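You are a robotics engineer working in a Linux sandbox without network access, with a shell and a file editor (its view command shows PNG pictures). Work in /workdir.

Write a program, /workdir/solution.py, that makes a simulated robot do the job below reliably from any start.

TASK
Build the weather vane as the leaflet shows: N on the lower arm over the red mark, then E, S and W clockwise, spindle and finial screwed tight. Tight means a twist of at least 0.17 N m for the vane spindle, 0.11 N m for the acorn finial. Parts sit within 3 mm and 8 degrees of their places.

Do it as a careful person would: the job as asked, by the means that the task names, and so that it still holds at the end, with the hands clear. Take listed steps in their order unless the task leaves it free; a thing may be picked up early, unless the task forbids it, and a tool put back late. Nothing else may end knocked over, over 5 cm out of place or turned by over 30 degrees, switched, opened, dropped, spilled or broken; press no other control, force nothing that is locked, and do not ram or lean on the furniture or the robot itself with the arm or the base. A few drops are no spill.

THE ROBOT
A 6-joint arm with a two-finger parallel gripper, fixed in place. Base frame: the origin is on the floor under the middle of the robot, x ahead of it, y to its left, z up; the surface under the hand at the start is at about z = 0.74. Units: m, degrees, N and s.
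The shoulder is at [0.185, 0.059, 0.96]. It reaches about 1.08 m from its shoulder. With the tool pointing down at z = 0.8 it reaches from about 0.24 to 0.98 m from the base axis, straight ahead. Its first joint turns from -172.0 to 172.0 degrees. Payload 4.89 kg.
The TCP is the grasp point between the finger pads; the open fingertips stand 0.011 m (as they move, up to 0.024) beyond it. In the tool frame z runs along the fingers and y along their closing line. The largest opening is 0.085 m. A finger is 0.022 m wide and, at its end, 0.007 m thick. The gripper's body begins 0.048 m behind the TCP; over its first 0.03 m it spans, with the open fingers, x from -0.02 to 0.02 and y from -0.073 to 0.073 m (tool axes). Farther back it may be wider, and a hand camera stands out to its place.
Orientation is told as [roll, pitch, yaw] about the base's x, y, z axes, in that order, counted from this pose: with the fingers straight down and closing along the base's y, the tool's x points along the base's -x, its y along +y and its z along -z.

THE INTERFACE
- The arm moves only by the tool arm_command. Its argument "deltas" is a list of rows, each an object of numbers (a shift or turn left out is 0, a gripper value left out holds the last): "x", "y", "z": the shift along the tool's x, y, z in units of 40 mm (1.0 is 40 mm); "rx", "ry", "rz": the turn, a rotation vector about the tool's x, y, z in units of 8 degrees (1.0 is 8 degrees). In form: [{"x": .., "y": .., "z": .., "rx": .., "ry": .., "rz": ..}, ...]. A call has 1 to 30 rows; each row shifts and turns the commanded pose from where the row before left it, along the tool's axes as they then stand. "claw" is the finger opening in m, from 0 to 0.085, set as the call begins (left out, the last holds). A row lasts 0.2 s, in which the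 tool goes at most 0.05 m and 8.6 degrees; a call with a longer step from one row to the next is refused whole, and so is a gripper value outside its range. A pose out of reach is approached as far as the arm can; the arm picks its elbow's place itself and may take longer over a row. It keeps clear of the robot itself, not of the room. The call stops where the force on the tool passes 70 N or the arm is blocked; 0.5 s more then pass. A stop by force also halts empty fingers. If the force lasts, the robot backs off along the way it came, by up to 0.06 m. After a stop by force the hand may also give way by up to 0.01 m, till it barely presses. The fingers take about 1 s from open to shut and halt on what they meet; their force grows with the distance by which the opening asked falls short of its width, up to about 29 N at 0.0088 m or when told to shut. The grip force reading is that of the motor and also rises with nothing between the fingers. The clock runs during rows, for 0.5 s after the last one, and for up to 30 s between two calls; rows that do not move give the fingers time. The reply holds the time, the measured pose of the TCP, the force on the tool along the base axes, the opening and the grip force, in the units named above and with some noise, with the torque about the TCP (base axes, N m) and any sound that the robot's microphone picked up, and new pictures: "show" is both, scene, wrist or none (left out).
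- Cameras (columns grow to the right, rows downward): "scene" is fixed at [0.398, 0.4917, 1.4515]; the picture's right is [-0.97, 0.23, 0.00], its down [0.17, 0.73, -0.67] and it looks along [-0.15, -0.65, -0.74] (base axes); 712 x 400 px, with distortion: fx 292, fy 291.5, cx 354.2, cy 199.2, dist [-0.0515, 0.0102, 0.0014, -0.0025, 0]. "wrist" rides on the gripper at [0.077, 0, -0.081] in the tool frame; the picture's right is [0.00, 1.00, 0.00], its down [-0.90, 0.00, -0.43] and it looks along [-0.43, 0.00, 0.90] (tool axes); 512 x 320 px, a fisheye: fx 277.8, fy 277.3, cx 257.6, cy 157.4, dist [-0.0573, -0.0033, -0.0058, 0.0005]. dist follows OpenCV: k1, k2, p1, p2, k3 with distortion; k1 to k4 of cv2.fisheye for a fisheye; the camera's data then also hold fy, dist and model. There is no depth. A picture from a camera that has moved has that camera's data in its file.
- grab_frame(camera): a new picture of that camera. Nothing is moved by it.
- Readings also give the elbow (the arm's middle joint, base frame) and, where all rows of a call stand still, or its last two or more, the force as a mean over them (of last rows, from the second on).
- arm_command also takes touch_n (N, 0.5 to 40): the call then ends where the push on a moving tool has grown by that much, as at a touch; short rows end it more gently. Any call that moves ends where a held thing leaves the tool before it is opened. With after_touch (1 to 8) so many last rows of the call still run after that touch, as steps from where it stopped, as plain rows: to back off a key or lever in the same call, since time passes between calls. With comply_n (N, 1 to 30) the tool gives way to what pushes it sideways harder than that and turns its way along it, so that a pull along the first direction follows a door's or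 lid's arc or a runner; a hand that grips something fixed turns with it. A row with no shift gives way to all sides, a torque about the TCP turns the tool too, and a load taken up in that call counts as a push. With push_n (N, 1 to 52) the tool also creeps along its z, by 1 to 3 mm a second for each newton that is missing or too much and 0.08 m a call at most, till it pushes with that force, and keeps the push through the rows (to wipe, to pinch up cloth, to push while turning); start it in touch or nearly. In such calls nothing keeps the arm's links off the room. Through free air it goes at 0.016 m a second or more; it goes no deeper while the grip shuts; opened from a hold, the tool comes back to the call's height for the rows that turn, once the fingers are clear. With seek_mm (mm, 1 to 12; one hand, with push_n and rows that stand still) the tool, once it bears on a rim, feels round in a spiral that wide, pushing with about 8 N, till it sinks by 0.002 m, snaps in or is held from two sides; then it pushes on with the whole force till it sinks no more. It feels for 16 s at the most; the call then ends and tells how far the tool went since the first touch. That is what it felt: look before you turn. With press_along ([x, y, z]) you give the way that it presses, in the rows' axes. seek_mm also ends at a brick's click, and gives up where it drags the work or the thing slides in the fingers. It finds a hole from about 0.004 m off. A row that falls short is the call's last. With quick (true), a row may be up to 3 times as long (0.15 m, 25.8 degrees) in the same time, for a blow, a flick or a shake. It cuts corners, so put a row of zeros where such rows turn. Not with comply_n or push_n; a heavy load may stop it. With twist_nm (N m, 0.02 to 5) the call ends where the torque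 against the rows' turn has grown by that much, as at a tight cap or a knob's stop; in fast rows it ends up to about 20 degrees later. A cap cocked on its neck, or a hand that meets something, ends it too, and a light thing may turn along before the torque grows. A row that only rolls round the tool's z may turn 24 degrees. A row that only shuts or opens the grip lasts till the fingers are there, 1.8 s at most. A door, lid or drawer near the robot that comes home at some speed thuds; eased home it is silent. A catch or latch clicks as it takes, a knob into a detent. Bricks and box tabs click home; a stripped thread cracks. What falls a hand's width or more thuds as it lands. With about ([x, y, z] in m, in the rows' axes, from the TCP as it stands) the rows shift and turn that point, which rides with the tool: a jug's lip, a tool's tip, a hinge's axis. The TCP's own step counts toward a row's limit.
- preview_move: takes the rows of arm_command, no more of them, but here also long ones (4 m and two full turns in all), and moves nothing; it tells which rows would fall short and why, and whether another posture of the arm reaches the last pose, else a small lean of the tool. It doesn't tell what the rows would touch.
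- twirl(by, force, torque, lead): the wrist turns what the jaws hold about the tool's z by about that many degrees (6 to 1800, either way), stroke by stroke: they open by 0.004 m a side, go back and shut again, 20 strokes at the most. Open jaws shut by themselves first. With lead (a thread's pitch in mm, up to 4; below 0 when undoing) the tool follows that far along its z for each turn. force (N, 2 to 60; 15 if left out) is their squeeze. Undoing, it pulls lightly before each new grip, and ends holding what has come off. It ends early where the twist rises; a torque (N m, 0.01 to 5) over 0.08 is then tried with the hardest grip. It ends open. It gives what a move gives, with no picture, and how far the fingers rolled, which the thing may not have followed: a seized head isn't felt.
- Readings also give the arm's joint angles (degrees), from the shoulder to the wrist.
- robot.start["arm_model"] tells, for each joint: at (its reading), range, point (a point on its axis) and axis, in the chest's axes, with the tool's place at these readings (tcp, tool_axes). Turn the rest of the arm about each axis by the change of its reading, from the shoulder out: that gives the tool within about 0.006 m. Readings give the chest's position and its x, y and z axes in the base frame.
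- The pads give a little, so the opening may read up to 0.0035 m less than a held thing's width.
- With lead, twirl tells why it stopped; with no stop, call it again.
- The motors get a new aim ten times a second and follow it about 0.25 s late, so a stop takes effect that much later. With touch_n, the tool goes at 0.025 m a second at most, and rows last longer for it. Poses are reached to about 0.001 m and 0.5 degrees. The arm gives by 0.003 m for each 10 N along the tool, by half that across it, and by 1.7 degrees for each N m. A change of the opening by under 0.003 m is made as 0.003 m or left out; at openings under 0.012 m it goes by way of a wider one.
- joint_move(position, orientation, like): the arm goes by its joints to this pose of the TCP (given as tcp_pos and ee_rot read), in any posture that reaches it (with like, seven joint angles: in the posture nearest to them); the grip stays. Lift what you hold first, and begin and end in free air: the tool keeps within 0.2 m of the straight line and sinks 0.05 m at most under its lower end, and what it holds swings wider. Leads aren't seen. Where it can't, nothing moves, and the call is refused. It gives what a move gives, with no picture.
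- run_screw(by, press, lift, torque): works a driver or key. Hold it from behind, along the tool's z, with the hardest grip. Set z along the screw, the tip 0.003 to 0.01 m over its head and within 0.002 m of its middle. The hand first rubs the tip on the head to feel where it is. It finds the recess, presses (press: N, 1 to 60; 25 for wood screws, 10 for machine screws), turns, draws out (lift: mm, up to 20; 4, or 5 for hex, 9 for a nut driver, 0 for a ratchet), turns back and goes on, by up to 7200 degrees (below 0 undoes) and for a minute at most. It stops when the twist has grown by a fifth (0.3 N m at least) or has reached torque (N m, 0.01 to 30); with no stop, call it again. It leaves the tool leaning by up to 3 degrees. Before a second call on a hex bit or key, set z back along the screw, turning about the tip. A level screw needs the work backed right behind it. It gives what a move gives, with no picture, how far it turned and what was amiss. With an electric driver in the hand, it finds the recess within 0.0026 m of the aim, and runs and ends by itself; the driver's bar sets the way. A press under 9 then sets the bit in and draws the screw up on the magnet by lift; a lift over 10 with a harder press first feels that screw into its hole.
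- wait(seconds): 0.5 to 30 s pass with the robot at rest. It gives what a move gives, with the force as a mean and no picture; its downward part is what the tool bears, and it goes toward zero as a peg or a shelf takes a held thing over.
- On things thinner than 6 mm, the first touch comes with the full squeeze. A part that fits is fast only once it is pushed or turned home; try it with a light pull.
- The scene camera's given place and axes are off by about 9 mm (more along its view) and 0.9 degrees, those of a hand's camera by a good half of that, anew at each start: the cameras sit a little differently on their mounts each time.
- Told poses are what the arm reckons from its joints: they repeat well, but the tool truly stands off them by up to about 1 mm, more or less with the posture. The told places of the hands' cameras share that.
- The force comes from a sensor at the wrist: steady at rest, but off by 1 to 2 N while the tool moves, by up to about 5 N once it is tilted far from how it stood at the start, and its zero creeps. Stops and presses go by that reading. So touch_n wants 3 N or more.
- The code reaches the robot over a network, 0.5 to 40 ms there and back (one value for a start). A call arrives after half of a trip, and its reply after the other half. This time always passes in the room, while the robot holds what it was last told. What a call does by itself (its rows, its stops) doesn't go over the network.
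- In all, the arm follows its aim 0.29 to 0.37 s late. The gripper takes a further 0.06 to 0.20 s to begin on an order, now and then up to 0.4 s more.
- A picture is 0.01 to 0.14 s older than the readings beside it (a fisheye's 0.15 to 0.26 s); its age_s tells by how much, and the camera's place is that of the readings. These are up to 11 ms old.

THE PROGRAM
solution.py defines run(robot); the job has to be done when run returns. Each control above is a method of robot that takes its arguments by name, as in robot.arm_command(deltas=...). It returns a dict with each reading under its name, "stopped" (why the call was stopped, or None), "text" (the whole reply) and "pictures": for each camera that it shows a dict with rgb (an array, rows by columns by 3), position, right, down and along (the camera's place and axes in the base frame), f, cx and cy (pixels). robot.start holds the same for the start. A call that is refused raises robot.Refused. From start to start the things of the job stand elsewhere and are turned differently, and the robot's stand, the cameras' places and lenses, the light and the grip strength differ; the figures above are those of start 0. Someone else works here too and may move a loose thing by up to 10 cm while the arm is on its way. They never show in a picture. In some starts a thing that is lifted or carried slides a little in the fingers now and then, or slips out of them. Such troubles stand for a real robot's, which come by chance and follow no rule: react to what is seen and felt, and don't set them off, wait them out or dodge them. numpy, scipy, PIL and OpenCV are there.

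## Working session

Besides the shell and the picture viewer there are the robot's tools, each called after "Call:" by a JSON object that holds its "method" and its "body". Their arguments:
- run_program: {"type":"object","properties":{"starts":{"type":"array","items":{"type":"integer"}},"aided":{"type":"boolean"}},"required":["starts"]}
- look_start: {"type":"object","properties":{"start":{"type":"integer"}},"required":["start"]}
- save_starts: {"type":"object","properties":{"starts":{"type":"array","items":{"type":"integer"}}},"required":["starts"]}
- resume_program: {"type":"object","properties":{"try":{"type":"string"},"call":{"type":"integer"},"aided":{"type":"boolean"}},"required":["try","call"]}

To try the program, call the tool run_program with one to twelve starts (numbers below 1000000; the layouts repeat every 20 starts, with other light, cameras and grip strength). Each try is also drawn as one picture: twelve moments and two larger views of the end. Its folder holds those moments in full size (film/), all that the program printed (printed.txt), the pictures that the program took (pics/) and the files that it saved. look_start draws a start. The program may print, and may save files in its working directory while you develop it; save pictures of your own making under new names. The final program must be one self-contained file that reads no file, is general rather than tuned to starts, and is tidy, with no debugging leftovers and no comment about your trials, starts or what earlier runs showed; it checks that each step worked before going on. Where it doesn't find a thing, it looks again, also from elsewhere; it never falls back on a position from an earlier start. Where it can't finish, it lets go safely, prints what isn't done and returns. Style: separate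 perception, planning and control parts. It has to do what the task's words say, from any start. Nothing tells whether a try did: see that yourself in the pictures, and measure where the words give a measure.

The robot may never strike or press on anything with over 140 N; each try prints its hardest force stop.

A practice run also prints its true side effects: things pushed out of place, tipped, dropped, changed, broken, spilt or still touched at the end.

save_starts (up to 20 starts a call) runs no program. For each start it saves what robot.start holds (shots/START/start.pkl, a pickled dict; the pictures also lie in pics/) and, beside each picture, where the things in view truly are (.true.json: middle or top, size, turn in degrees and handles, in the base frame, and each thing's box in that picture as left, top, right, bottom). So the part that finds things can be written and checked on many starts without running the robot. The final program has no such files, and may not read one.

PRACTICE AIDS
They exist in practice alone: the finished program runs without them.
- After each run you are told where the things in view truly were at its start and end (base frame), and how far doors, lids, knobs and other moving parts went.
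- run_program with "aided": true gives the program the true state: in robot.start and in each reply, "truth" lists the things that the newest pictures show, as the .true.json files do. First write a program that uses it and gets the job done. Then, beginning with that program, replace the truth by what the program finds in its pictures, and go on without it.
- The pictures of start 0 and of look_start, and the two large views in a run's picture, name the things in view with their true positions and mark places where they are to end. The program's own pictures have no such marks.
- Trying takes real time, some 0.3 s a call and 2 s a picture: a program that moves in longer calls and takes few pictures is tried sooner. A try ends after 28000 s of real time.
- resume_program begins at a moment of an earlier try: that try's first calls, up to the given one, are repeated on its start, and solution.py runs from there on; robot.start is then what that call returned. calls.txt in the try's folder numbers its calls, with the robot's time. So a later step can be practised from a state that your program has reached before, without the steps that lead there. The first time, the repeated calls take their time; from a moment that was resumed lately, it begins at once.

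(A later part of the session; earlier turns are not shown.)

```bash
cd /workdir; cat src/e_find.py src/f_bench.py
```

```text
class Map:
    """A patch of the table, or of a level over it, seen from above: the pictures' mean tones on level planes."""

    def __init__(self, pictures, masks, corners, cell, level=0.0):
        self.pictures, self.masks, self.cell, self.level = pictures, masks, cell, level
        self.low = np.min(corners, axis=0)[:2]
        self.shape = tuple(np.int32(np.ptp(corners, axis=0)[:2] / cell / 4 + 1) * 4)
        self.layers = {}

    def places(self, cells):
        return self.low + np.asarray(cells) * self.cell

    def layer(self, tone, height):
        """The tone's mean at a height over the map's level; one half where nothing was seen."""
        if (tone, height) not in self.layers:
            coarse = self.places(np.moveaxis(np.indices(np.array(self.shape) // 4), 0, 2) * 4 + 1.5)
            points = np.dstack([coarse, np.full(coarse.shape[:2], TABLE_Z + self.level + height)])
            total, weights = np.full(self.shape, 0.005, np.float32), np.full(self.shape, 0.01, np.float32)
            for picture, mask in zip(self.pictures, self.masks):
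                nearness = (0.4 / np.linalg.norm(points - picture.camera.pose.p, axis=2)) ** 4
                pixels = cv2.resize(np.float32(picture.camera.project(points)), self.shape[::-1])
                weight = cv2.remap(mask, pixels, None, cv2.INTER_LINEAR) * cv2.resize(nearness, self.shape[::-1])
                total += weight * cv2.remap(picture.tone(tone), pixels, None, cv2.INTER_LINEAR)
                weights += weight
            self.layers[tone, height] = total / weights
        return self.layers[tone, height]

    def from_front(self, places, yaw):
        """Whether a board at these places would turn its face to the robot and to the cameras."""
        eye = np.mean([picture.camera.pose.p[:2] for picture in self.pictures], axis=0)
        return np.minimum(unit(places) @ heading(yaw + 90)[:2], unit(places - eye) @ heading(yaw + 90)[:2]) > 0.3

    def matches(self, kind, rest, polygon, count):
        """The resting poses within a polygon whose probes meet the tones best."""
        anchor, offsets, heights, weights = probes(kind, rest, self.cell)
        levels, level_of = np.unique(heights, return_inverse=True)
        border = int(np.linalg.norm(offsets, axis=1).max()) + 2
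        layers = np.stack([self.layer(kind.tone, height) for height in levels])
        stride = 2 if kind.radius > 0.03 else 1
        seeds = np.argwhere(cv2.dilate(np.uint8(layers.max(0) > 0.55), disc(3))[::stride, ::stride]) * stride
        seeds = seeds[inside(polygon, self.places(seeds), 0.0)]
        if not len(seeds):
            return []
        layers = np.pad(layers, ((0, 0), (border, border), (border, border)), constant_values=0.5)
        step = np.clip(np.degrees(2 * self.cell / kind.radius), 2.5, 15)
        yaws = [0.0] if kind.round and rest % 180 == 0 else np.arange(0, 360, step)
        starts, scores = np.ravel_multi_index((0 * seeds[:, 0], *(seeds + border).T), layers.shape), []
        for yaw in yaws:
            cells = np.int32(np.round(offsets @ turn(UP * yaw)[:2, :2].T))
            steps = (level_of * layers.shape[1] + cells[:, 0]) * layers.shape[2] + cells[:, 1]
            scores.append(layers.ravel()[starts[:, None] + steps] @ weights)
            if kind is LEAFLET:
                scores[-1] *= self.from_front(self.places(seeds), yaw)
        best, score, found = np.argmax(scores, axis=0), np.max(scores, axis=0), []
        while len(found) < count and score.max() > 0.12:
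            i = np.argmax(score)
            place = self.places(seeds[i]) - turn(UP * yaws[best[i]])[:2, :2] @ anchor
            found.append((score[i], kind.resting(rest, place, yaws[best[i]]).raised(self.level)))
            score[np.linalg.norm(seeds - seeds[i], axis=1) * self.cell < 0.025] = 0
        return found


@lru_cache(maxsize=None)
def probes(kind, rest, cell):
    """Test points in and around a resting part: their anchor, offsets from it in cells, heights and weights."""
    pose, half = kind.resting(rest).raised(-TABLE_Z), int(kind.radius / cell) + 6
    clouds, sections = [pose(skin(piece, kind.spacing)) for piece in kind.pieces], []
    for height in np.array([4, 12, 22, 35, 50, 70, 95, 150, 210]) * MM:
        section = np.zeros((2 * half, 2 * half), np.uint8)
        for cloud in clouds:
            slab = cloud[abs(cloud[:, 2] - height) < max(kind.spacing, 3.5 * MM), 1::-1]
            if len(slab):
                cv2.fillPoly(section, [cv2.convexHull(np.int32((slab / cell + half) * 16))], 1, shift=4)
        around = cv2.dilate(section, disc(4)) - cv2.dilate(section, disc(2))
        sections.append([np.insert(np.argwhere(mask) - float(half), 2, height, axis=1) for mask in (section, around)])
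    solid, around = (np.vstack(part) for part in zip(*sections))
    solid, around = (part[np.linspace(0, len(part) - 1, 90, dtype=int)] for part in (solid, around))
    anchor = solid[np.argmin(np.hypot(solid[:, 0], solid[:, 1])), :2]
    both = np.vstack([solid, around])
    return anchor * cell, both[:, :2] - anchor, both[:, 2], np.repeat(np.float32([1, -1]) / 90, 90)


def inside(polygon, points, margin):
    """Which points lie at least a margin inside a convex polygon."""
    sides = ConvexHull(polygon).equations
    return (np.asarray(points)[..., :2] @ sides[:, :2].T + sides[:, 2]).max(axis=-1) < -margin


def find_table(pictures, start):
    """The outline of the wooden top that lies nearest to the hand's start."""
    top = Map(pictures, [p.free for p in pictures], [start[:2] - 1.1, start[:2] + 1.1], 4 * MM)
    wood = cv2.morphologyEx(np.uint8(top.layer("wood", 0.0) > 0.65), cv2.MORPH_CLOSE, disc(4))
    wood = cv2.morphologyEx(wood, cv2.MORPH_OPEN, disc(6))
    _, labels, stats, _ = cv2.connectedComponentsWithStats(wood)
    cells = np.argwhere((labels > 0) & (stats[labels, cv2.CC_STAT_AREA] * top.cell ** 2 > 0.08))
    if not len(cells):
        return None
    nearest = cells[np.argmin(np.linalg.norm(top.places(cells) - start[:2], axis=1))]
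    return top.places(cv2.convexHull(np.int32(np.argwhere(labels == labels[tuple(nearest)])))[:, 0])


@dataclass
class Verdict:
    """The share of a thing that is in view, how much more of its tone lies within its outline than around it, the
    share of its outline that lies on edges, and how much of the pictures it accounts for."""
    in_view: float
    contrast: float
    support: float
    merit: float

    def bears_out(self, kind):
        return self.contrast > 0.28 and self.merit > 0 and (self.support > 0.45 or not kind.grips)


class Sighting:
    """What a set of pictures shows, as its things are accounted for one by one."""

    def __init__(self, pictures, table, known):
        self.pictures, self.table, self.known = pictures, table, []
        self.tops = [np.zeros(p.shape, np.uint8) for p in pictures]
        self.claims = [{"iron": 1 - paint(p.shape, [(None, p.camera.project(rim(table)))])} for p in pictures]
        for thing in known:
            self.account_for(thing)

    def account_for(self, thing):
        self.known.append(thing)
        for picture, top, claims in zip(self.pictures, self.tops, self.claims):
            if not picture.faces(thing):
                continue
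            for loop in contours(picture.camera, thing.kind.pieces, thing.pose, 12):
                covered = cv2.dilate(paint(picture.shape, [loop]), disc(8 if thing.kind is LEAFLET else 2))
                np.maximum(top, covered * np.uint8(np.clip((loop[0][:, 2].max() - TABLE_Z) / MM, 0, 255)), out=top)
                claims[thing.kind.tone] = claims.get(thing.kind.tone, 0) | covered

    def mask(self, index, tone, height):
        """The pixels of a picture in which something new of that tone and at that height would show."""
        lower = self.tops[index] < int(np.clip((height - TABLE_Z) / MM, 1, 255))
        return self.pictures[index].free * lower * (self.claims[index].get(tone, 0) == 0)

    def best_views(self, thing, count=6):
        """The indices of the pictures that show most of a thing."""
        points, ranked = thing.cloud[::len(thing.kind.cloud) // 40 + 1], []
        for i, p in enumerate(self.pictures):
            share = sample(p.free, p.camera.project(points)).mean() if p.faces(thing) else 0.0
            if share > 0.3:
                ranked.append((share / np.linalg.norm(thing.middle - p.camera.pose.p), i))
        return [i for _, i in sorted(ranked, reverse=True)[:count]]

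    def judge(self, thing):
        """Weighs a thing against the pictures."""
        kind, sums, size = thing.kind, np.zeros(8), 0.0
        matt = Thing(replace(kind, pieces=kind.pieces[:len(kind.pieces) - kind.polished]), thing.pose)
        for i in self.best_views(thing):
            picture = self.pictures[i]
            mask, own = self.mask(i, kind.tone, thing.middle[2]), picture.tone(kind.tone)
            loops = contours(picture.camera, kind.pieces, thing.pose, 6)
            whole, solid = paint(picture.shape, loops), paint(picture.shape, loops[:len(matt.kind.pieces)]) > 0
            around = cv2.dilate(whole, disc(5)) > cv2.dilate(whole, disc(2))
            bare = np.maximum(picture.tone("wood"), self.claims[i].get("pale", 0))[solid] * (kind.tone != "pale")
            votes = mask[whole > 0] @ own[whole > 0] - mask[solid] @ ((1 - own[solid]) * (0.3 + 0.7 * bare))
            size += votes * (np.linalg.norm(thing.middle - picture.camera.pose.p) / picture.camera.focal[0]) ** 2
            _, _, offset, strength, length = edge_offsets(picture, matt, 3, mask)
            sums += (mask[solid] @ own[solid], max(mask[solid].sum(), 0.4 * picture.free[solid].sum()),
                     mask[around] @ own[around], mask[around].sum(),
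                     length @ (np.minimum(2 * strength, 1) * ramp(-abs(offset), -1.6, -0.8)), length.sum(),
                     mask[solid].sum(), solid.sum())
        within, around, support, in_view = sums[0::2] / np.maximum(sums[1::2], 1.0)
        return Verdict(in_view, within - around, support, size * (0.1 + support))

    def settled(self, thing):
        """The thing in its nearest rest: on the table, in the rack, or on the plate or fixture under its middle."""
        kind, height = thing.kind, 0.0
        for base in self.known if kind.radius < 0.06 else ():
            slab = base.pose(base.kind.pieces[0])
            if base.kind in (FOOT, *FIXTURES) and inside(slab[:, :2], thing.middle, 0.0):
                height = slab[:, 2].max() - TABLE_Z
        if kind in LETTERS and thing.rest == 0 and (height > 0.02 or all(t.kind is not RACK for t in self.known)):
            height = RACK_SLOTS[0].p[2]
        return Thing(kind, kind.resting(thing.rest, thing.middle, thing.pose.yaw).raised(height))

    def fitted(self, thing, slack, reaches):
        views = self.best_views(thing)
        masks = [self.mask(i, thing.kind.tone, thing.middle[2]) for i in views]
        return fit(thing, [self.pictures[i] for i in views], slack, reaches, masks)[0]

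    def has_prop(self, thing):
        return any(np.linalg.norm(other.cloud - thing.middle, axis=1).min() < thing.kind.radius
                   for other in self.known if other.kind is not LEAFLET)

    def refine(self, thing, reaches=(5, 3, 2)):
        """Fits a loose thing to the edges. It is taken to be at rest, unless they show it propped up on something."""
        kind = thing.kind
        if kind.grips:
            propped = kind.radius > 0.1 or self.has_prop(thing)
            thing = self.fitted(thing, (0.01, 0.01, 0.008, 6.0 * propped, 6.0 * propped, 10.0), reaches)
            level, reaches = self.settled(thing), reaches[-1:]
            steep = thing.pose.gap(level.pose)[1] > 15
            possible = thing.bottom > TABLE_Z - 4 * MM if steep else thing.middle[2] > level.middle[2]
            if possible and (steep or propped) and np.median(abs(thing.cloud - level.cloud)[:, 2]) > 3 * MM:
                return thing
        return self.fitted(self.settled(thing), (0.01, 0.01, 0, 0, 0, 10.0), reaches)

    def aimed(self, ball):
        """A ball as it lies by its bore."""
        views = self.best_views(ball)
        masks = [self.mask(i, ball.kind.tone, ball.middle[2]) for i in views]
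        tilt, yaw = aim_of_bore(ball, [self.pictures[i] for i in views], masks)
        pose = ball.kind.resting(tilt, ball.middle, yaw).raised(ball.bottom - TABLE_Z)
        return self.fitted(Thing(ball.kind, pose), (0.003, 0.003, 0, 0, 0, 0), (3, 2))

    def perched(self, kind):
        """Guesses at a bright part that has come to rest on one of the vane's arms."""
        poses = []
        for arm in self.known if kind.tone != "iron" else ():
            if arm.kind is ARM and arm.bottom > TABLE_Z + 0.05:
                slab = arm.pose(ARM.pieces[0])
                masks = [self.mask(i, kind.tone, arm.middle[2] + 0.02) for i in range(len(self.pictures))]
                top = Map(self.pictures, masks, patch(arm.middle, 0.15), 2 * MM, slab[:, 2].max() - TABLE_Z)
                poses += [pose for rest in kind.rests for _, pose in top.matches(kind, rest, slab[:, :2], 2)]
        guesses = [self.refine(Thing(kind, pose)) for pose in both_ways(kind, poses)]
        return [guess for guess in guesses if self.judge(guess).support > 0.7]

    def tumbled(self, kind, corners):
        """Guesses at a part that lies anyhow, where the pictures agree on tone that nothing else accounts for."""
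        votes = [cv2.GaussianBlur(self.mask(i, kind.tone, TABLE_Z + 0.25) * (p.tone(kind.tone) - 0.5), (0, 0), 1)
                 for i, p in enumerate(self.pictures)]
        (x0, y0), (x1, y1) = np.min(corners, axis=0), np.max(corners, axis=0)
        grid = np.mgrid[x0:x1:0.006, y0:y1:0.006, TABLE_Z + 0.003:TABLE_Z + 0.2:0.006].reshape(3, -1).T
        grid = grid[inside(self.table, grid, 0.0)]
        grid = grid[sum(sample(vote, p.camera.project(grid)) for vote, p in zip(votes, self.pictures)) > 0.75]
        if len(grid) < 4:
            return []
        middle = grid[np.argmax(cKDTree(grid).query_ball_point(grid, 0.7 * kind.radius, return_length=True))]
        views = [(self.pictures[i].camera, votes[i]) for i in self.best_views(Thing(RING, Pose(middle)))]
        guesses = [self.fitted(Thing(kind, pose), (0.01,) * 3 + (20.0,) * 3, (5, 4, 3, 3, 2, 2))
                   for pose in distinct(climb(kind, middle, views)[:120])[:12]]
        return [guess for guess in map(self.refine, guesses) if self.judge(guess).support > 0.7]

    def search(self, kinds, corners, hints=()):
        """Finds things of these kinds within a patch of the table, those first that account for most."""
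        wanted, found, cell = list(kinds), [], 6 * MM if LEAFLET in kinds else 2 * MM
        while wanted:
            guesses, maps = [], {}
            for kind in dict.fromkeys(wanted):
                if kind.tone not in maps:
                    masks = [self.mask(i, kind.tone, TABLE_Z + 0.03) for i in range(len(self.pictures))]
                    maps[kind.tone] = Map(self.pictures, masks, corners, cell)
                matches = [m for rest in kind.rests for m in maps[kind.tone].matches(kind, rest, self.table, 7)]
                best = max((score for score, _ in matches), default=0.0)
                poses = [self.settled(Thing(kind, pose)).pose for score, pose in matches if score > 0.55 * best]
                poses += [hint.pose for hint in hints if hint.kind is kind or {kind, hint.kind} <= set(LETTERS)]
                guesses += [self.refine(Thing(kind, pose)) for pose in distinct(both_ways(kind, poses))]
            taken = self.choose(guesses, wanted)
            if not taken:
                break
            found += taken
        for kind in [kind for kind in dict.fromkeys(wanted) if kind.grips]:
            found += self.choose(self.perched(kind) + self.tumbled(kind, corners), wanted)
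        return found

    def choose(self, guesses, wanted):
        """Takes the best guesses in turn, and strikes their kinds off the wanted list."""
        ranked, taken = [(np.inf, guess) for guess in guesses], []
        while ranked:
            _, guess = ranked.pop()
            if guess.kind not in wanted:
                continue
            verdict = self.judge(guess)
            if not verdict.bears_out(guess.kind):
                continue
            if ranked and verdict.merit < ranked[-1][0]:
                ranked = sorted(ranked + [(verdict.merit, guess)], key=lambda entry: entry[0])
                continue
            if guess.kind.grips and verdict.support < 0.7 and self.has_prop(guess):
                rivals = self.tumbled(guess.kind, patch(guess.middle, guess.kind.radius))
                guess = max([guess] + rivals, key=lambda rival: self.judge(rival).merit)
            guess = self.refine(guess, (3, 2))
            taken.append(self.aimed(guess) if guess.kind.bore else guess)
            wanted.remove(guess.kind)
            self.account_for(taken[-1])
        return taken


def climb(kind, middle, views, count=400):
    """Scatters poses about a point and lets each climb until it covers the most votes; gives them, best first."""
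    rng = np.random.default_rng(0)
    points = rng.choice(kind.cloud, 80) - kind.middle
    places, turns = np.tile(middle, (count, 1)), Rotation.random(count, rng).as_matrix()
    scores = np.full(count, -np.inf)
    for spread in np.geomspace(0.3, 0.03, 70):
        new_places = places + rng.normal(0, 0.5 * spread * kind.radius, places.shape)
        new_turns = Rotation.from_rotvec(rng.normal(0, spread, places.shape)).as_matrix() @ turns
        cloud, new_scores = points @ new_turns.transpose(0, 2, 1) + new_places[:, None], 0.0
        for camera, votes in views:
            pixels = camera.project(cloud)
            offsets = pixels - pixels.mean(1, keepdims=True)
            area = np.sqrt(np.linalg.det(offsets.transpose(0, 2, 1) @ offsets))
            new_scores += area * (sample(votes, pixels) + 0.25 - (cloud[..., 2] < TABLE_Z - MM)).mean(1)
        better = new_scores > scores
        places[better], turns[better], scores[better] = new_places[better], new_turns[better], new_scores[better]
    return [Pose(places[i] - turns[i] @ kind.middle, turns[i]) for i in np.argsort(-scores)]


def both_ways(kind, poses):
    """The poses, and for a standing letter also those that face the other way."""
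    return poses + [pose.turned(UP * 180, pose(kind.middle)) for pose in poses if kind in LETTERS and pose.lean < 45]


def distinct(poses):
    return [pose for i, pose in enumerate(poses)
            if not any(distance < 3 * MM and angle < 8 for distance, angle in map(pose.gap, poses[:i]))]


def patch(point, half):
    return [point[:2] - half, point[:2] + half]


def rim(polygon):
    """Points along the table's outline."""
    loop = np.vstack([np.linspace(a, b, 8) for a, b in zip(polygon, np.roll(polygon, -1, axis=0))])
    return np.insert(loop, 2, TABLE_Z, axis=1)


class Bench:
    """What is known of the table: its outline, the things on it, and how far the vane is built."""

    def __init__(self):
        self.table, self.foot, self.facing = None, None, None
        self.fixed, self.loose, self.built = [], [], []

    def vane(self, steps=None):
        steps = self.built if steps is None else steps
        return [Thing(FOOT, self.foot)] + [step.thing(self.foot) for step in steps] if self.foot else []

    def things(self):
        return self.fixed + self.loose + self.vane()

    def missing(self):
        """The kinds of the parts that are neither built in nor seen to lie somewhere."""
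        wanted = Counter(step.kind for step in STEPS if step not in self.built) + Counter(FIXTURES)
        return list((wanted - Counter(thing.kind for thing in self.loose + self.fixed)).elements())

    def nearest(self, kind, point):
        """The loose part of a kind that lies nearest to a point, or None."""
        return min((thing for thing in self.loose if thing.kind is kind),
                   key=lambda thing: np.linalg.norm(thing.middle - point), default=None)

    def sighting(self, pictures, things):
        return Sighting(pictures, self.table, things + self.vane() + [Thing(MARK, self.foot)])

    def find_leaflet(self, pictures):
        """Finds the leaflet or fits it afresh. Its lower edge shows best, so it is slid along that to its sides."""
        sighting, known = Sighting(pictures, self.table, []), [t for t in self.fixed if t.kind is LEAFLET]
        for board in known or Sighting(pictures, self.table, []).search([LEAFLET], self.table):
            views = [pictures[i] for i in sighting.best_views(board, 8)]
            starts = [Thing(LEAFLET, board.pose * Pose(X * shift)) for shift in np.arange(-0.12, 0.13, 0.015)]
            fits = [fit(start, views, (0.01, 0.01, 0, 0, 0, 3.0), (8, 4, 2)) for start in starts]
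            self.fixed = [max(fits, key=lambda pair: pair[1])[0]] + [t for t in self.fixed if t not in known]

    def find_foot(self, pictures):
        """Searches the whole table for the foot. Unless its mark shows otherwise, it has turned as little as can be."""
        leaflet = [thing for thing in self.fixed if thing.kind is LEAFLET]
        found = Sighting(pictures, self.table, leaflet).search([FOOT], self.table)
        if found:
            yaw = self.foot.yaw if self.foot else 0.0
            self.foot = min(quarters(found[0].pose), key=lambda pose: abs(wrap(pose.yaw - yaw)))
            self.face_mark(pictures)
        return bool(found)

    def face_mark(self, pictures):
        """Takes the square foot to be turned so that its red mark lies where it is seen; gives the mark's contrast."""
        plain = Sighting(pictures, self.table, [])
        contrast, foot = max(((plain.judge(Thing(MARK, pose)).contrast, pose) for pose in quarters(self.foot)),
                             key=lambda pair: pair[0])
        if contrast > 0.25:
            self.foot = foot
        return contrast

    def track_foot(self, pictures):
        """Fits the foot afresh; tells whether the pictures show it about where it was."""
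        others = self.loose + self.vane()[1:]
        masks = [picture.free * (1 - picture.covered_by(others, 3)) for picture in pictures]
        foot, support = fit(Thing(FOOT, self.foot), pictures, (0.006, 0.006, 0, 0, 0, 4.0), (9, 5, 3, 2), masks)
        if support > 0.5:
            self.foot = foot.pose
        return support > 0.5

    def update(self, pictures, corners, doubted=()):
        """Finds anew the doubted things, those that the pictures deny and those that are missing."""
        sighting = self.sighting(pictures, [thing for thing in self.fixed if thing.kind is LEAFLET])
        for things in (self.fixed, self.loose):
            hints = [Thing(NORTH, rack.pose * slot) for rack in self.fixed if rack.kind is RACK for slot in RACK_SLOTS]
            for thing in sorted(things, key=lambda t: -t.kind.radius):
                verdict = sighting.judge(thing)
                if thing in doubted or (verdict.in_view > 0.6 and verdict.contrast < 0.1):
                    things.remove(thing)
                    hints.append(thing)
                elif thing.kind is not LEAFLET:
                    sighting.account_for(thing)
            kinds = [kind for kind in self.missing() if (kind in FIXTURES) == (things is self.fixed)]
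            things += map(self.faced, sighting.search(kinds, corners, hints))
        for kind in (SKIRT, WASHER, SPINDLE):
            if kind in self.missing():
                self.loose += self.search_plate(kind, pictures)

    def search_plate(self, kind, pictures):
        """An iron part on the foot's iron plate shows only in close, slanted views, by being darker than the plate."""
        foot = self.foot
        pictures = [p for p in pictures if foot.gap(p.camera.pose)[0] < 0.33
                    and angle_between(p.camera.pose.p - foot.p, UP) > 30
                    and angle_between(foot.p - p.camera.pose.p, p.camera.pose.R[:, 2]) < 25]
        if len(pictures) < 2:
            return []
        others = [Thing(POST, foot), Thing(MARK, foot)] + self.vane()[1:] + self.loose
        tops = [paint(p.shape, contours(p.camera, [PLATE[PLATE[:, 2] > 0]], foot)) for p in pictures]
        masks = [p.free * cv2.erode(top, disc(2)) * (1 - p.covered_by(others, 2)) for p, top in zip(pictures, tops)]
        shifts = np.array(list(product(range(-66, 67, 2), range(-66, 67, 2), [0]))) * MM @ foot.R.T
        guesses = []
        for rest in kind.rests:
            for yaw in range(0, 360, 12 if rest % 180 else 360):
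                pose = kind.resting(rest, foot.p, yaw).raised(PLATE[:, 2].max())
                scores = darker_within(Thing(kind, pose), shifts, pictures, masks)
                guesses.append((scores.max() - 0.03 * bool(rest), pose.shifted(shifts[np.argmax(scores)])))
        score, pose = max(guesses, key=lambda guess: guess[0])
        return [Thing(kind, pose)] if score > 0.27 else []

    def last_look(self, thing, picture):
        """The small shift that a picture shows a part to have against its known pose, or None if it has moved."""
        sighting = self.sighting([picture], [other for other in self.fixed + self.loose if other is not thing])
        seen, _ = fit(thing, [picture], (0.003, 0.003, 0, 0, 0, 0.0 if thing.kind.round and not thing.rest else 2.0),
                      (7, 4, 2), [sighting.mask(0, thing.kind.tone, thing.middle[2])])
        verdict = sighting.judge(seen)
        if verdict.in_view < 0.25:
            return Pose()
        if np.linalg.norm(seen.middle - thing.middle) < 4 * MM and verdict.contrast > 0.2 and verdict.support > 0.3:
            return seen.pose * thing.pose.inverse()
        return None

    def faced(self, thing):
        """The W looks alike from both sides; it is taken to face the way the other letters do."""
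        if thing.kind in LETTERS and thing.pose.lean < 20 and thing.bottom > TABLE_Z + 4 * MM:
            if thing.kind is not WEST:
                self.facing = thing.pose.yaw
            elif self.facing is not None and abs(wrap(thing.pose.yaw - self.facing)) > 90:
                return Thing(WEST, thing.pose.turned(UP * 180))
        return thing

    def seen_on_vane(self, step, pictures):
        """The part as the pictures show it at or above its seat, or None."""
        sighting, expected = Sighting(pictures, self.table, []), step.thing(self.foot)
        above = [t for t in self.vane([s for s in self.built if s != step]) if t.middle[2] > expected.middle[2]]
        masks = [picture.free * (1 - picture.covered_by(above, 2)) for picture in pictures]
        if step.kind is SKIRT:
            shifts = np.array(list(product((-MM, 0, MM), repeat=3)))
            if darker_within(expected, shifts, pictures, [picture.free for picture in pictures]).max() > 0.28:
                return expected
        starts = [Thing(step.kind, expected.pose.raised(h * MM)) for h in np.arange(0, step.entry - step.seat + 6, 6)]
        fits = [fit(start, pictures, (0.0015, 0.0015, 0.004, 0, 0, 6.0), (5, 3, 2), masks)[0] for start in starts]
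        verdict, seen = max(((sighting.judge(thing), thing) for thing in fits), key=lambda pair: pair[0].merit)
        return seen if verdict.contrast > 0.3 else None
```

```bash
cd /workdir; cat src/g_plan.py
```

```text
# ======================================================================================================================
# Planning
# ======================================================================================================================

class Kinematics:
    """The arm's elbow-up posture in closed form, with the link lengths of the robot's own model."""
    BASE_LIMIT, BEND_LIMITS, ROLL_LIMIT, LINK_RADIUS = -104.0, (18.0, 150.0), 168.0, 0.06

    def __init__(self, start):
        model = start["arm_model"]
        point, axis = np.array(model["point"]), np.array(model["axis"])
        side = axis[1]
        self.shoulder = point[0] + start["chest position"]
        self.upper_arm = np.linalg.norm(np.cross(point[3] - point[1], side))
        self.forearm = np.linalg.norm(np.cross(point[4] - point[3], side))
        self.offset = float((point[5] - point[0]) @ side)
        self.wrist = float((point[5] - point[6]) @ axis[5])
        self.hand = float((model["tcp"] - point[5]) @ axis[6])

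    def solve(self, tool):
        """Base angle, elbow bend, wrist roll, and the corners of the links from the elbow to the wrist."""
        along = tool.R[:, 2]
        centre = tool.p - along * self.hand
        reach = centre - self.shoulder
        base = bearing(reach) - np.degrees(np.arcsin(min(self.offset / np.hypot(reach[0], reach[1]), 1.0)))
        side = heading(base + 90.0)
        axis = unit(np.cross(side, along))
        knuckle = centre + axis * self.wrist
        chord = knuckle - side * self.offset - self.shoulder
        span = np.linalg.norm(chord)
        cosine = (span ** 2 - self.upper_arm ** 2 - self.forearm ** 2) / (2 * self.upper_arm * self.forearm)
        bend = np.degrees(np.arccos(np.clip(cosine, -1.0, 1.0)))
        roll = np.degrees(np.arctan2(np.cross(axis, tool.R[:, 0]) @ along, axis @ tool.R[:, 0]))
        ahead = (self.upper_arm ** 2 - self.forearm ** 2 + span ** 2) / (2 * span)
        rise = np.sqrt(max(self.upper_arm ** 2 - ahead ** 2, 0.0))
        elbow = self.shoulder + unit(chord) * ahead + unit(np.cross(chord, side)) * rise
        return base, bend, roll, np.array([elbow, self.shoulder + chord, knuckle, centre])

    def allows(self, tool):
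        base, bend, roll, links = self.solve(tool)
        off_body = self.radius(links[3]) > 0.27 and self.radius(links[1]) > 0.21 + 0.3 * (self.shoulder - links[1])[2]
        return (base > self.BASE_LIMIT and self.BEND_LIMITS[0] < bend < self.BEND_LIMITS[1] and off_body
                and abs(roll) < self.ROLL_LIMIT and abs(heading(base + 90.0) @ tool.R[:, 2]) < 0.85)

    def radius(self, point):
        return float(np.hypot(*(point - self.shoulder)[:2]))

    def drawn_in(self, tool):
        """The pose, brought nearer to the shoulder as far as it takes to be in reach."""
        inward = -heading(bearing(tool.p - self.shoulder))
        for _ in range(60):
            if self.solve(tool)[1] > self.BEND_LIMITS[0]:
                break
            tool = tool.shifted(inward * 0.005)
        return tool

    def glide(self, a, b):
        """Poses from a to b along an arc about the shoulder, rolling the way that the wrist has room for."""
        def split(tool):
            lean = swing(-UP, tool.R[:, 2])
            base, _, roll, _ = self.solve(tool)
            yaw = base - roll + wrap(bearing(-(turn(-lean) @ tool.R)[:, 0]) - base + roll)
            return np.array([self.radius(tool.p), bearing(tool.p - self.shoulder), tool.p[2], yaw, *lean])

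        first, last = split(a), split(b)
        count = int(max(a.gap(b)[0] / 0.02, abs(first[3] - last[3]) / 8, np.linalg.norm(first[4:] - last[4:]) / 6)) + 1
        return [Pose(self.shoulder * (1, 1, 0) + heading(q[1]) * q[0] + UP * q[2], turn(q[4:]) @ hand_rotation(q[3]))
                for q in np.linspace(first, last, count + 1)]


class Space:
    """The room that things leave to the hand, the arm's links and a carried part."""
    FAR = 0.06

    def __init__(self, arm, things):
        self.arm, self.things = arm, list(things)
        self.points = np.vstack([np.full((1, 3), 9.0)] + [thing.cloud for thing in self.things])
        self.tree, self.columns = cKDTree(self.points), np.ascontiguousarray(self.points.T, np.float32)

    def without(self, *things):
        return Space(self.arm, [thing for thing in self.things if thing not in things])

    def distance(self, points):
        return float(min(self.tree.query(points, distance_upper_bound=0.2)[0].min(), 0.2))

    def room(self, tool, opening, shut_to=None, load=None):
        """The least distance to anything, with the fingers at an opening or on their way from it to another."""
        boxes = hand_boxes(opening) if shut_to is None else np.vstack([hand_boxes(opening), finger_boxes(shut_to)])
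        corners = self.arm.solve(tool)[3]
        links = np.vstack([np.linspace(a, b, n) for a, b, n in zip(corners, corners[1:], (14, 5, 4))])
        least = min(self.FAR, self.distance(links) - self.arm.LINK_RADIUS)
        local = np.float32(tool.R.T) @ (self.columns - np.float32(tool.p[:, None]))
        low, high = np.ascontiguousarray(boxes.transpose(1, 2, 0)[..., None], np.float32)
        local = local.compress(((local > low.min(1) - self.FAR) & (local < high.max(1) + self.FAR)).all(0), axis=1)
        squares = sum((np.minimum(np.maximum(row, a), b) - row) ** 2 for row, a, b in zip(local, low, high))
        least = min(least, float(np.sqrt(squares.min(initial=1.0))))
        if load:
            least = min(least, self.distance((tool * load.pose)(load.kind.cloud[::3])))
        return least

    def lying_on(self, thing):
        """The things that a part would meet if it were lifted straight up."""
        found = []
        for other in self.things:
            if other.kind not in FIXTURES and np.linalg.norm(other.middle - thing.middle) < 0.3:
                cloud = other.cloud
                if any(np.any(inside(piece[:, :2], cloud, 2 * MM) & (cloud[:, 2] > piece[:, 2].max() - 2 * MM))
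                       for piece in map(thing.pose, thing.kind.pieces)):
                    found.append(other)
        return found


def above_table(tool, opening):
    """How high the lowest corner of the hand stands over the table."""
    boxes = hand_boxes(opening)
    return float(tool.p[2] + np.minimum(boxes[:, 0] * tool.R[2], boxes[:, 1] * tool.R[2]).sum(1).min() - TABLE_Z)


@dataclass
class Grasp:
    """A way to take a part: the hand's pose, the part as it then sits in the hand, the fingers' openings, and the
    pose from which the hand comes in. In a loose grasp the part may turn as the fingers shut."""
    tool: Pose
    load: Thing
    width: float
    opening: float
    cost: float
    hover: Pose = None
    loose: bool = False

    def tool_for(self, pose):
        """The hand's pose that puts the part at this pose."""
        return pose * self.load.pose.inverse()

    def varied(self, gap, lift, penalty):
        """The same grasp with a gap beside each pad on the way in, and the hand a little higher on the part."""
        tool = self.tool.raised(lift)
        load = Thing(self.load.kind, tool.inverse() * self.tool * self.load.pose)
        opening = float(np.clip(self.width + 2 * gap, 0.016, MAX_OPENING))
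        return replace(self, tool=tool, load=load, opening=opening, cost=self.cost + penalty)


@dataclass
class Move:
    """A grasp and the pose to which it takes the part; the fingers let go this much above it."""
    grasp: Grasp
    goal: Pose
    short: float = 0.0


def pinches(thing):
    """Grips from every side, which hold a small lying part well enough to drag it."""
    kind = thing.kind
    belly = thing.pose(np.array(kind.grips[-1].point) * MM) if kind.round else thing.middle
    for angle in range(0, 180, 15):
        along, across = ((thing.cloud - belly) @ heading(angle + side) for side in (0, 90))
        span = along[abs(across) < 12 * MM]
        point = thing.pose.inverse()(belly + heading(angle) * (span.min() + span.max()) / 2)
        if np.ptp(span) < 0.07:
            yield Grip(point / MM, heading(angle) @ thing.pose.R, np.ptp(span) / MM,
                       np.clip((belly[2] - thing.bottom) / MM - 1.2, 1.8, 6), loose=True)


def grasps(thing, tilts, dragging=False):
    """All ways to put the pads on a part, with their closing line level and their corners off what it rests on."""
    kind, grips = thing.kind, list(thing.kind.grips)
    if dragging:
        grips += kind.handles or (pinches(thing) if thing.rest else ())
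    for order, grip in enumerate(grips):
        point, width = thing.pose(np.array(grip.point) * MM), grip.width * MM
        height = (point[2] - max(thing.bottom, TABLE_Z)) / MM
        spins = range(0, 180, 15) if kind.round and not grip.loose else (0,)
        unsure = grip.loose or (grip.depth < 2 and height > 20)
        for spin, sign, tilt in product(spins, (1, -1), tilts):
            axis = sign * thing.pose.R @ turn(UP * spin) @ grip.axis
            if abs(axis[2]) > (0.15 if kind.round else 0.4):
                continue
            R = hand_rotation(bearing(axis) - 90, tilt)
            for shift in (0.0, 3.0, 5.5, 8.0, 9.6):
                depth = min(grip.depth, (height - 1.1 - (11 - shift) * abs(R[2, 0])) / -R[2, 2])
                if depth >= 0.65 * min(grip.depth, 8):
                    tool = Pose(point + R @ (shift * MM * np.sign(R[2, 0]), 0, depth * MM - fingertip(width)), R)
                    held = Thing(kind, tool.inverse() * thing.pose.turned(swing(axis, R[:, 1]), point))
                    cost = (12 if unsure else 3 * order) + abs(tilt) / 10 + shift / 4
                    yield Grasp(tool, held, width, width, cost, loose=grip.loose)
                    break


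class Planner:
    """Chooses grasps, places, views and ways."""
    TILTS = (0, 10, -10, 20, -20, 32, -32, 45, -45, 55, -55)
    DRAG_HEIGHT = 5 * MM

    def __init__(self, arm):
        self.arm = arm
        self.failed = []

    def failures(self, tool):
        """How often a pose like this one, or one above or below it, has already gone wrong."""
        return sum(np.hypot(*(tool.p - other.p)[:2]) < 0.05 and tool.gap(other)[1] < 8 for other in self.failed)

    def allows(self, tool):
        return self.arm.allows(tool) and self.failures(tool) < 2

    def strain(self, tool):
        return abs(self.arm.solve(tool)[2]) / 300 + 4.0 * self.failures(tool)

    def clear_grasps(self, thing, space, tilts=TILTS, dragging=False):
        """The grasps that are in reach and touch nothing else, best first. Unless the part is only to be dragged, the
        hand can rise straight from them."""
        own, found = Space(self.arm, [thing]), []
        for grasp in filter(lambda g: self.allows(g.tool), grasps(thing, tilts, dragging)):
            for variant in ((9 * MM, 0, 0), (4 * MM, 0, 1), (9 * MM, 2 * MM, 3), (4 * MM, 2 * MM, 4)):
                varied = grasp.varied(*variant)
                room = space.room(varied.tool, varied.opening, varied.width)
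                if min(room, above_table(varied.tool, varied.width)) > 0.8 * MM \
                        and own.room(varied.tool, varied.opening) > 1 * MM:
                    varied.cost += max(0.0, 2.0 - room / 0.005) + self.strain(varied.tool)
                    found.append(varied)
                    break
        for grasp in sorted(found, key=lambda g: g.cost):
            height = max(0.035, thing.cloud[:, 2].max() - grasp.tool.p[2] + 0.01)
            grasp.hover = self.exit(grasp.tool, grasp.opening, space, height, dragging)
            if grasp.hover and (dragging or self.can_rise(grasp.tool, grasp.width, space, 0.5 * MM)):
                yield grasp

    def can_rise(self, tool, opening, space, margin):
        return all(space.room(self.arm.drawn_in(tool.raised(h)), opening) > margin for h in (0, 0.02, 0.05, 0.09, 0.14))

    def exit(self, tool, opening, space, height, low):
        """A pose to which the hand can back off in a straight line, and from which it can rise: about that much
        higher, or if it may stay low, behind it."""
        back = -tool.R[:, 2]
        shifts = [UP * height + back * 0.025]
        if low and back[2] < 0.9:
            shifts += [way * far for far in (0.05, 0.09, 0.13) for way in (back, unit(back * (1, 1, 0)) + UP * 0.2)]
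        for end in (self.arm.drawn_in(tool.shifted(shift)) for shift in shifts):
            line = (Pose(p, tool.R) for p in np.linspace(tool.p, end.p, 6)[1:-1])
            if self.arm.allows(end) and self.can_rise(end, opening, space, 4 * MM) \
                    and all(space.room(pose, opening) > 0.8 * MM for pose in line):
                return end
        return None

    def easy_to_take(self, thing, space):
        """Whether the hand has ample room to take a part by its best grip from straight above."""
        options = list(grasps(thing, (0,)))
        return not space.lying_on(thing) and any(
            self.can_rise(grasp.tool, grasp.width + 0.02, space, 8 * MM)
            for grasp in options if grasp.cost < options[0].cost + 3 and self.arm.allows(grasp.tool))

    def easy_to_right(self, thing, space):
        """Whether the hand can lean over a lying part far enough to stand it up."""
        return any(angle_between(grasp.tool.R[:, 2], -thing.pose.R[:, 2]) < 50
                   for grasp in self.clear_grasps(thing, space, (45, -45, 55, -55)))

    def wrench(self, thing, space):
        """A leaning grasp on a screw part's thickest girth, with room to turn it clockwise."""
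        own, options = Space(self.arm, [thing]), []
        for grasp in grasps(thing, (35,)):
            grasp.opening = grasp.width + 0.02
            turned = [grasp.tool.turned(UP * angle, thing.pose.p) for angle in (0, -20, -40, -60)]
            poses = turned + [tool.shifted(-0.07 * tool.R[:, 2]) for tool in turned]
            if grasp.width > 0.02 and all(map(self.allows, poses)) and own.room(grasp.tool, grasp.opening) > 2 * MM:
                room = min(space.room(tool, grasp.opening) for tool in poses)
                if room > 2 * MM:
                    lean = abs(wrap(bearing(turned[1].R[:, 2]) - bearing(thing.pose.p - self.arm.shoulder)))
                    options.append((lean / 90 + self.strain(grasp.tool) - room / 0.01, grasp))
        return min(options, key=lambda option: option[0], default=(0, None))[1]

    def arm_probes(self, vane, space):
        """Grasps across the vane's arms, from the middle out, that take a washer wherever it lies on them."""
        for reach, arm, end in product((26, 45, 64, 78), [t.pose for t in vane if t.kind is ARM], (X, -X)):
            washer = Thing(WASHER, arm * Pose((end * reach + UP * 8) * MM))
            across = [g for g in self.clear_grasps(washer, space, (0,)) if abs(g.tool.R[:, 1] @ arm.R[:, 0]) < 0.1]
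            yield from across[:1]

    def aligner(self, play, seat, space):
        """Poses with the open fingers on both sides of where a part should lie, and backed off from there; or None."""
        options = []
        for spot, flip, tilt in product(play.spots, (0, 180), (0, 15, -15, 40, -40, 55, -55)):
            R = hand_rotation(seat.yaw + flip, tilt)
            line = [Pose(seat(np.array(spot) * MM) - R[:, 2] * (fingertip(play.opening * MM) + back), R)
                    for back in (0.0, 0.025, 0.05)]
            if all(self.allows(tool) and space.room(tool, MAX_OPENING) > 4 * MM for tool in line) \
                    and self.can_rise(line[-1], MAX_OPENING, space, 4 * MM):
                options.append((self.strain(line[0]) + abs(tilt) / 10, line[0], line[-1]))
        return min(options, key=lambda option: option[0])[1:] if options else None

    def move(self, thing, goals, space, slide=0.0, most_tilt=50.0):
        """The best move of a part to one of these poses, or None. It may be left to slide that far down its post."""
        space = space.without(thing)
        if space.lying_on(thing):
            return None
        for grasp in self.clear_grasps(thing, space):
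            options = [(cost, goal, short) for goal in goals
                       for cost, short in self.release(grasp, goal, space, slide, most_tilt)]
            if options:
                return Move(grasp, *min(options, key=lambda option: option[0])[1:])
        return None

    def drag(self, thing, space, table):
        """A move that draws a part level out of a cramped place, to where it is easy to take; or None."""
        space = space.without(thing)
        flat = cKDTree(space.points[:, :2])
        lanes = [self.lane(thing, heading(angle), space, flat, table) for angle in range(0, 360, 15)]
        lanes = sorted((lane for lane in lanes if lane), key=len)
        for grasp in self.clear_grasps(thing, space, (*self.TILTS, 63), True) if lanes else ():
            for lane in lanes:
                goal = lane[-1].raised(TABLE_Z - self.DRAG_HEIGHT - thing.bottom)
                if all(self.arm.allows(tool) and space.room(tool, grasp.width) > 2 * MM
                       for tool in (grasp.tool.shifted(pose.p - thing.pose.p) for pose in lane)):
                    for _, short in self.release(grasp, goal, space, 0.015, 70.0):
                        return Move(grasp, goal, short)
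        return None

    def lane(self, thing, direction, space, flat, table):
        """The poses of a part as it is drawn one way until it lies in the open, or None if something bars that."""
        poses = []
        for distance in np.arange(0.01, 0.3, 0.01):
            moved = Thing(thing.kind, thing.pose.shifted(direction * distance + UP * self.DRAG_HEIGHT))
            poses.append(moved.pose)
            if space.distance(moved.cloud) < 3 * MM or not inside(table, moved.middle, 0.06):
                break
            if distance > 0.03 and flat.query(moved.cloud[::3, :2], distance_upper_bound=0.02)[0].min() > 0.01 \
                    and inside(table, moved.cloud, 0.01).all() and self.easy_to_take(moved, space):
                return poses
        return None

    def rework(self, thing, seat, space, most_tilt):
        """The best move of a part that is already on its post or in its socket down to its seat, or None."""
        for grasp in self.clear_grasps(thing, space):
            for _, short in self.release(grasp, Pose(seat.p, thing.pose.R), space, 0.0, most_tilt):
                return Move(grasp, seat, short)
        return None

    def release(self, grasp, goal, space, slide, most_tilt):
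        """If a grasp can bring its part to a goal: the cost, and how far above it the hand has to stop."""
        tool = grasp.tool_for(goal)
        if angle_between(tool.R[:, 2], -UP) > most_tilt or not all(map(self.allows, (tool, tool.raised(0.1)))):
            return
        lowest = min(above_table(tool, grasp.width), above_table(tool, grasp.opening))
        for short in np.arange(0.0, slide + MM, 3 * MM):
            if lowest + short < 0.5 * MM:
                continue
            room = space.room(tool.raised(short), grasp.opening, grasp.width)
            if room > (2.5 * MM if short else 0.8 * MM):
                over = min(space.room(tool.raised(short + h), grasp.opening) for h in (0.02, 0.05))
                if over > 2 * MM:
                    yield short / 0.01 + max(0.0, 1.0 - over / 0.02) + self.strain(tool), short
                return

    def blockers(self, thing, space, movable):
        """The loose things that keep the hand from a part."""
        others = [other for other in movable if other is not thing]
        on_top = [other for other in space.without(thing).lying_on(thing) if other in others]
        if on_top:
            return on_top
        near = [Space(self.arm, [o]) for o in others if np.linalg.norm(o.middle - thing.middle) < o.kind.radius + 0.15]
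        choices = [(grasp.cost, [s.things[0] for s in near if s.room(grasp.tool, grasp.opening, grasp.width) < 3 * MM])
                   for grasp in self.clear_grasps(thing, space.without(*movable))]
        return min((c for c in choices if c[1]), key=lambda c: c[0] + 3 * len(c[1]), default=(0, []))[1]

    def free_spots(self, thing, rest, bench):
        """Resting poses for a part on open table, well away from the vane; a letter stands in the rack."""
        table, foot, space = bench.table, bench.foot, Space(self.arm, bench.things())
        if thing.kind in LETTERS and rest == 0:
            slots = [rack.pose * slot for rack in bench.fixed if rack.kind is RACK for slot in RACK_SLOTS]
            return [slot.turned(UP * spin) for slot in slots for spin in (0, 180)
                    if space.distance(slot.raised(0.04).p[None]) > 0.02]
        places = np.array(list(product(*map(np.arange, table.min(0), table.max(0), (0.03, 0.03)))))
        places = places[inside(table, places, 0.08) & (np.linalg.norm(places - foot.p[:2], axis=1) > 0.23)]
        radii = np.linalg.norm(places - self.arm.shoulder[:2], axis=1)
        others, spots = space.without(thing), []
        flat = cKDTree(others.points[:, :2])
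        for place, yaw in product(places[(radii > 0.42) & (radii < 0.8)], range(0, 360, 45)):
            pose = thing.kind.resting(rest, place, thing.pose.yaw + yaw)
            outline = pose(thing.kind.cloud[::len(thing.kind.cloud) // 40 + 1])[:, :2]
            room = flat.query(outline, distance_upper_bound=0.1)[0].min()
            if room > 0.02 and inside(table, outline, 0.04).all() \
                    and np.linalg.norm(outline - foot.p[:2], axis=1).min() > 0.17:
                way = np.linalg.norm(place - thing.middle[:2])
                spots.append((max(way, 0.2 - way) - 6 * min(room, 0.08), pose))
        poses = [pose for _, pose in sorted(spots, key=lambda spot: spot[0])[:32]]
        if 60 < abs(rest) < 100:
            return [pose for pose in poses if self.easy_to_right(Thing(thing.kind, pose), others)] or poses
        return poses

    def view(self, target, distance, yaw, tilt, space, opening, aim=(0.0, 10.0)):
        """A clear pose, as like the one asked for as can be, from which the camera sees the target."""
        ray = EYE.R @ turn((aim[1], aim[0], 0)) @ UP
        changes = product((0, 20, -20, 45, -45, 75, -75, 120, -120, 180), (0, -15, 15, -30, 30), (0, 0.04, 0.09, 0.16))
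        for swivel, nod, farther in sorted(changes, key=lambda c: abs(c[0]) / 30 + abs(c[1]) / 12 + c[2] / 0.04):
            R = hand_rotation(yaw + swivel, tilt + nod)
            tool = Pose(target - R @ (EYE.p + ray * (distance + farther)), R)
            if self.arm.allows(tool) and not self.failures(tool) and above_table(tool, opening) > 0.07 \
                    and space.room(tool, opening) > 0.03:
                return tool
        return None

    def way(self, a, b, space, opening, load=None):
        """Poses from a to b: up, across as low as is clear, and down."""
        def room(tool):
            return space.room(tool, opening, load=load)

        least, best = 0.7 * min(room(a), room(b), 0.02), None
        for height in np.arange(min(a.p[2], b.p[2]), 1.3, 0.025):
            ends = [end.raised(max(0.0, height - end.p[2])) for end in (a, b)]
            rise, fall = ([self.arm.drawn_in(end.raised(h)) for h in np.arange(0.01, top.p[2] - end.p[2], 0.02)]
                          for end, top in zip((a, b), ends))
            across = [self.arm.drawn_in(tool) for tool in self.arm.glide(*ends)]
            spare = np.inf
            for tool in across + rise + fall:
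                from_ends = min(np.linalg.norm((tool.p - end.p)[:2]) for end in (a, b))
                hang = (tool * load.pose)(load.kind.corners)[:, 2].min() - TABLE_Z if load else np.inf
                spare = min(spare, min(room(tool), hang, above_table(tool, opening) - 0.01)
                            - min(least + 0.3 * from_ends, 0.03))
                if best and spare < best[0]:
                    break
            if best is None or spare > best[0]:
                best = spare, rise + across + fall[::-1] + [b]
            if spare >= 0:
                break
        return best[1]
```

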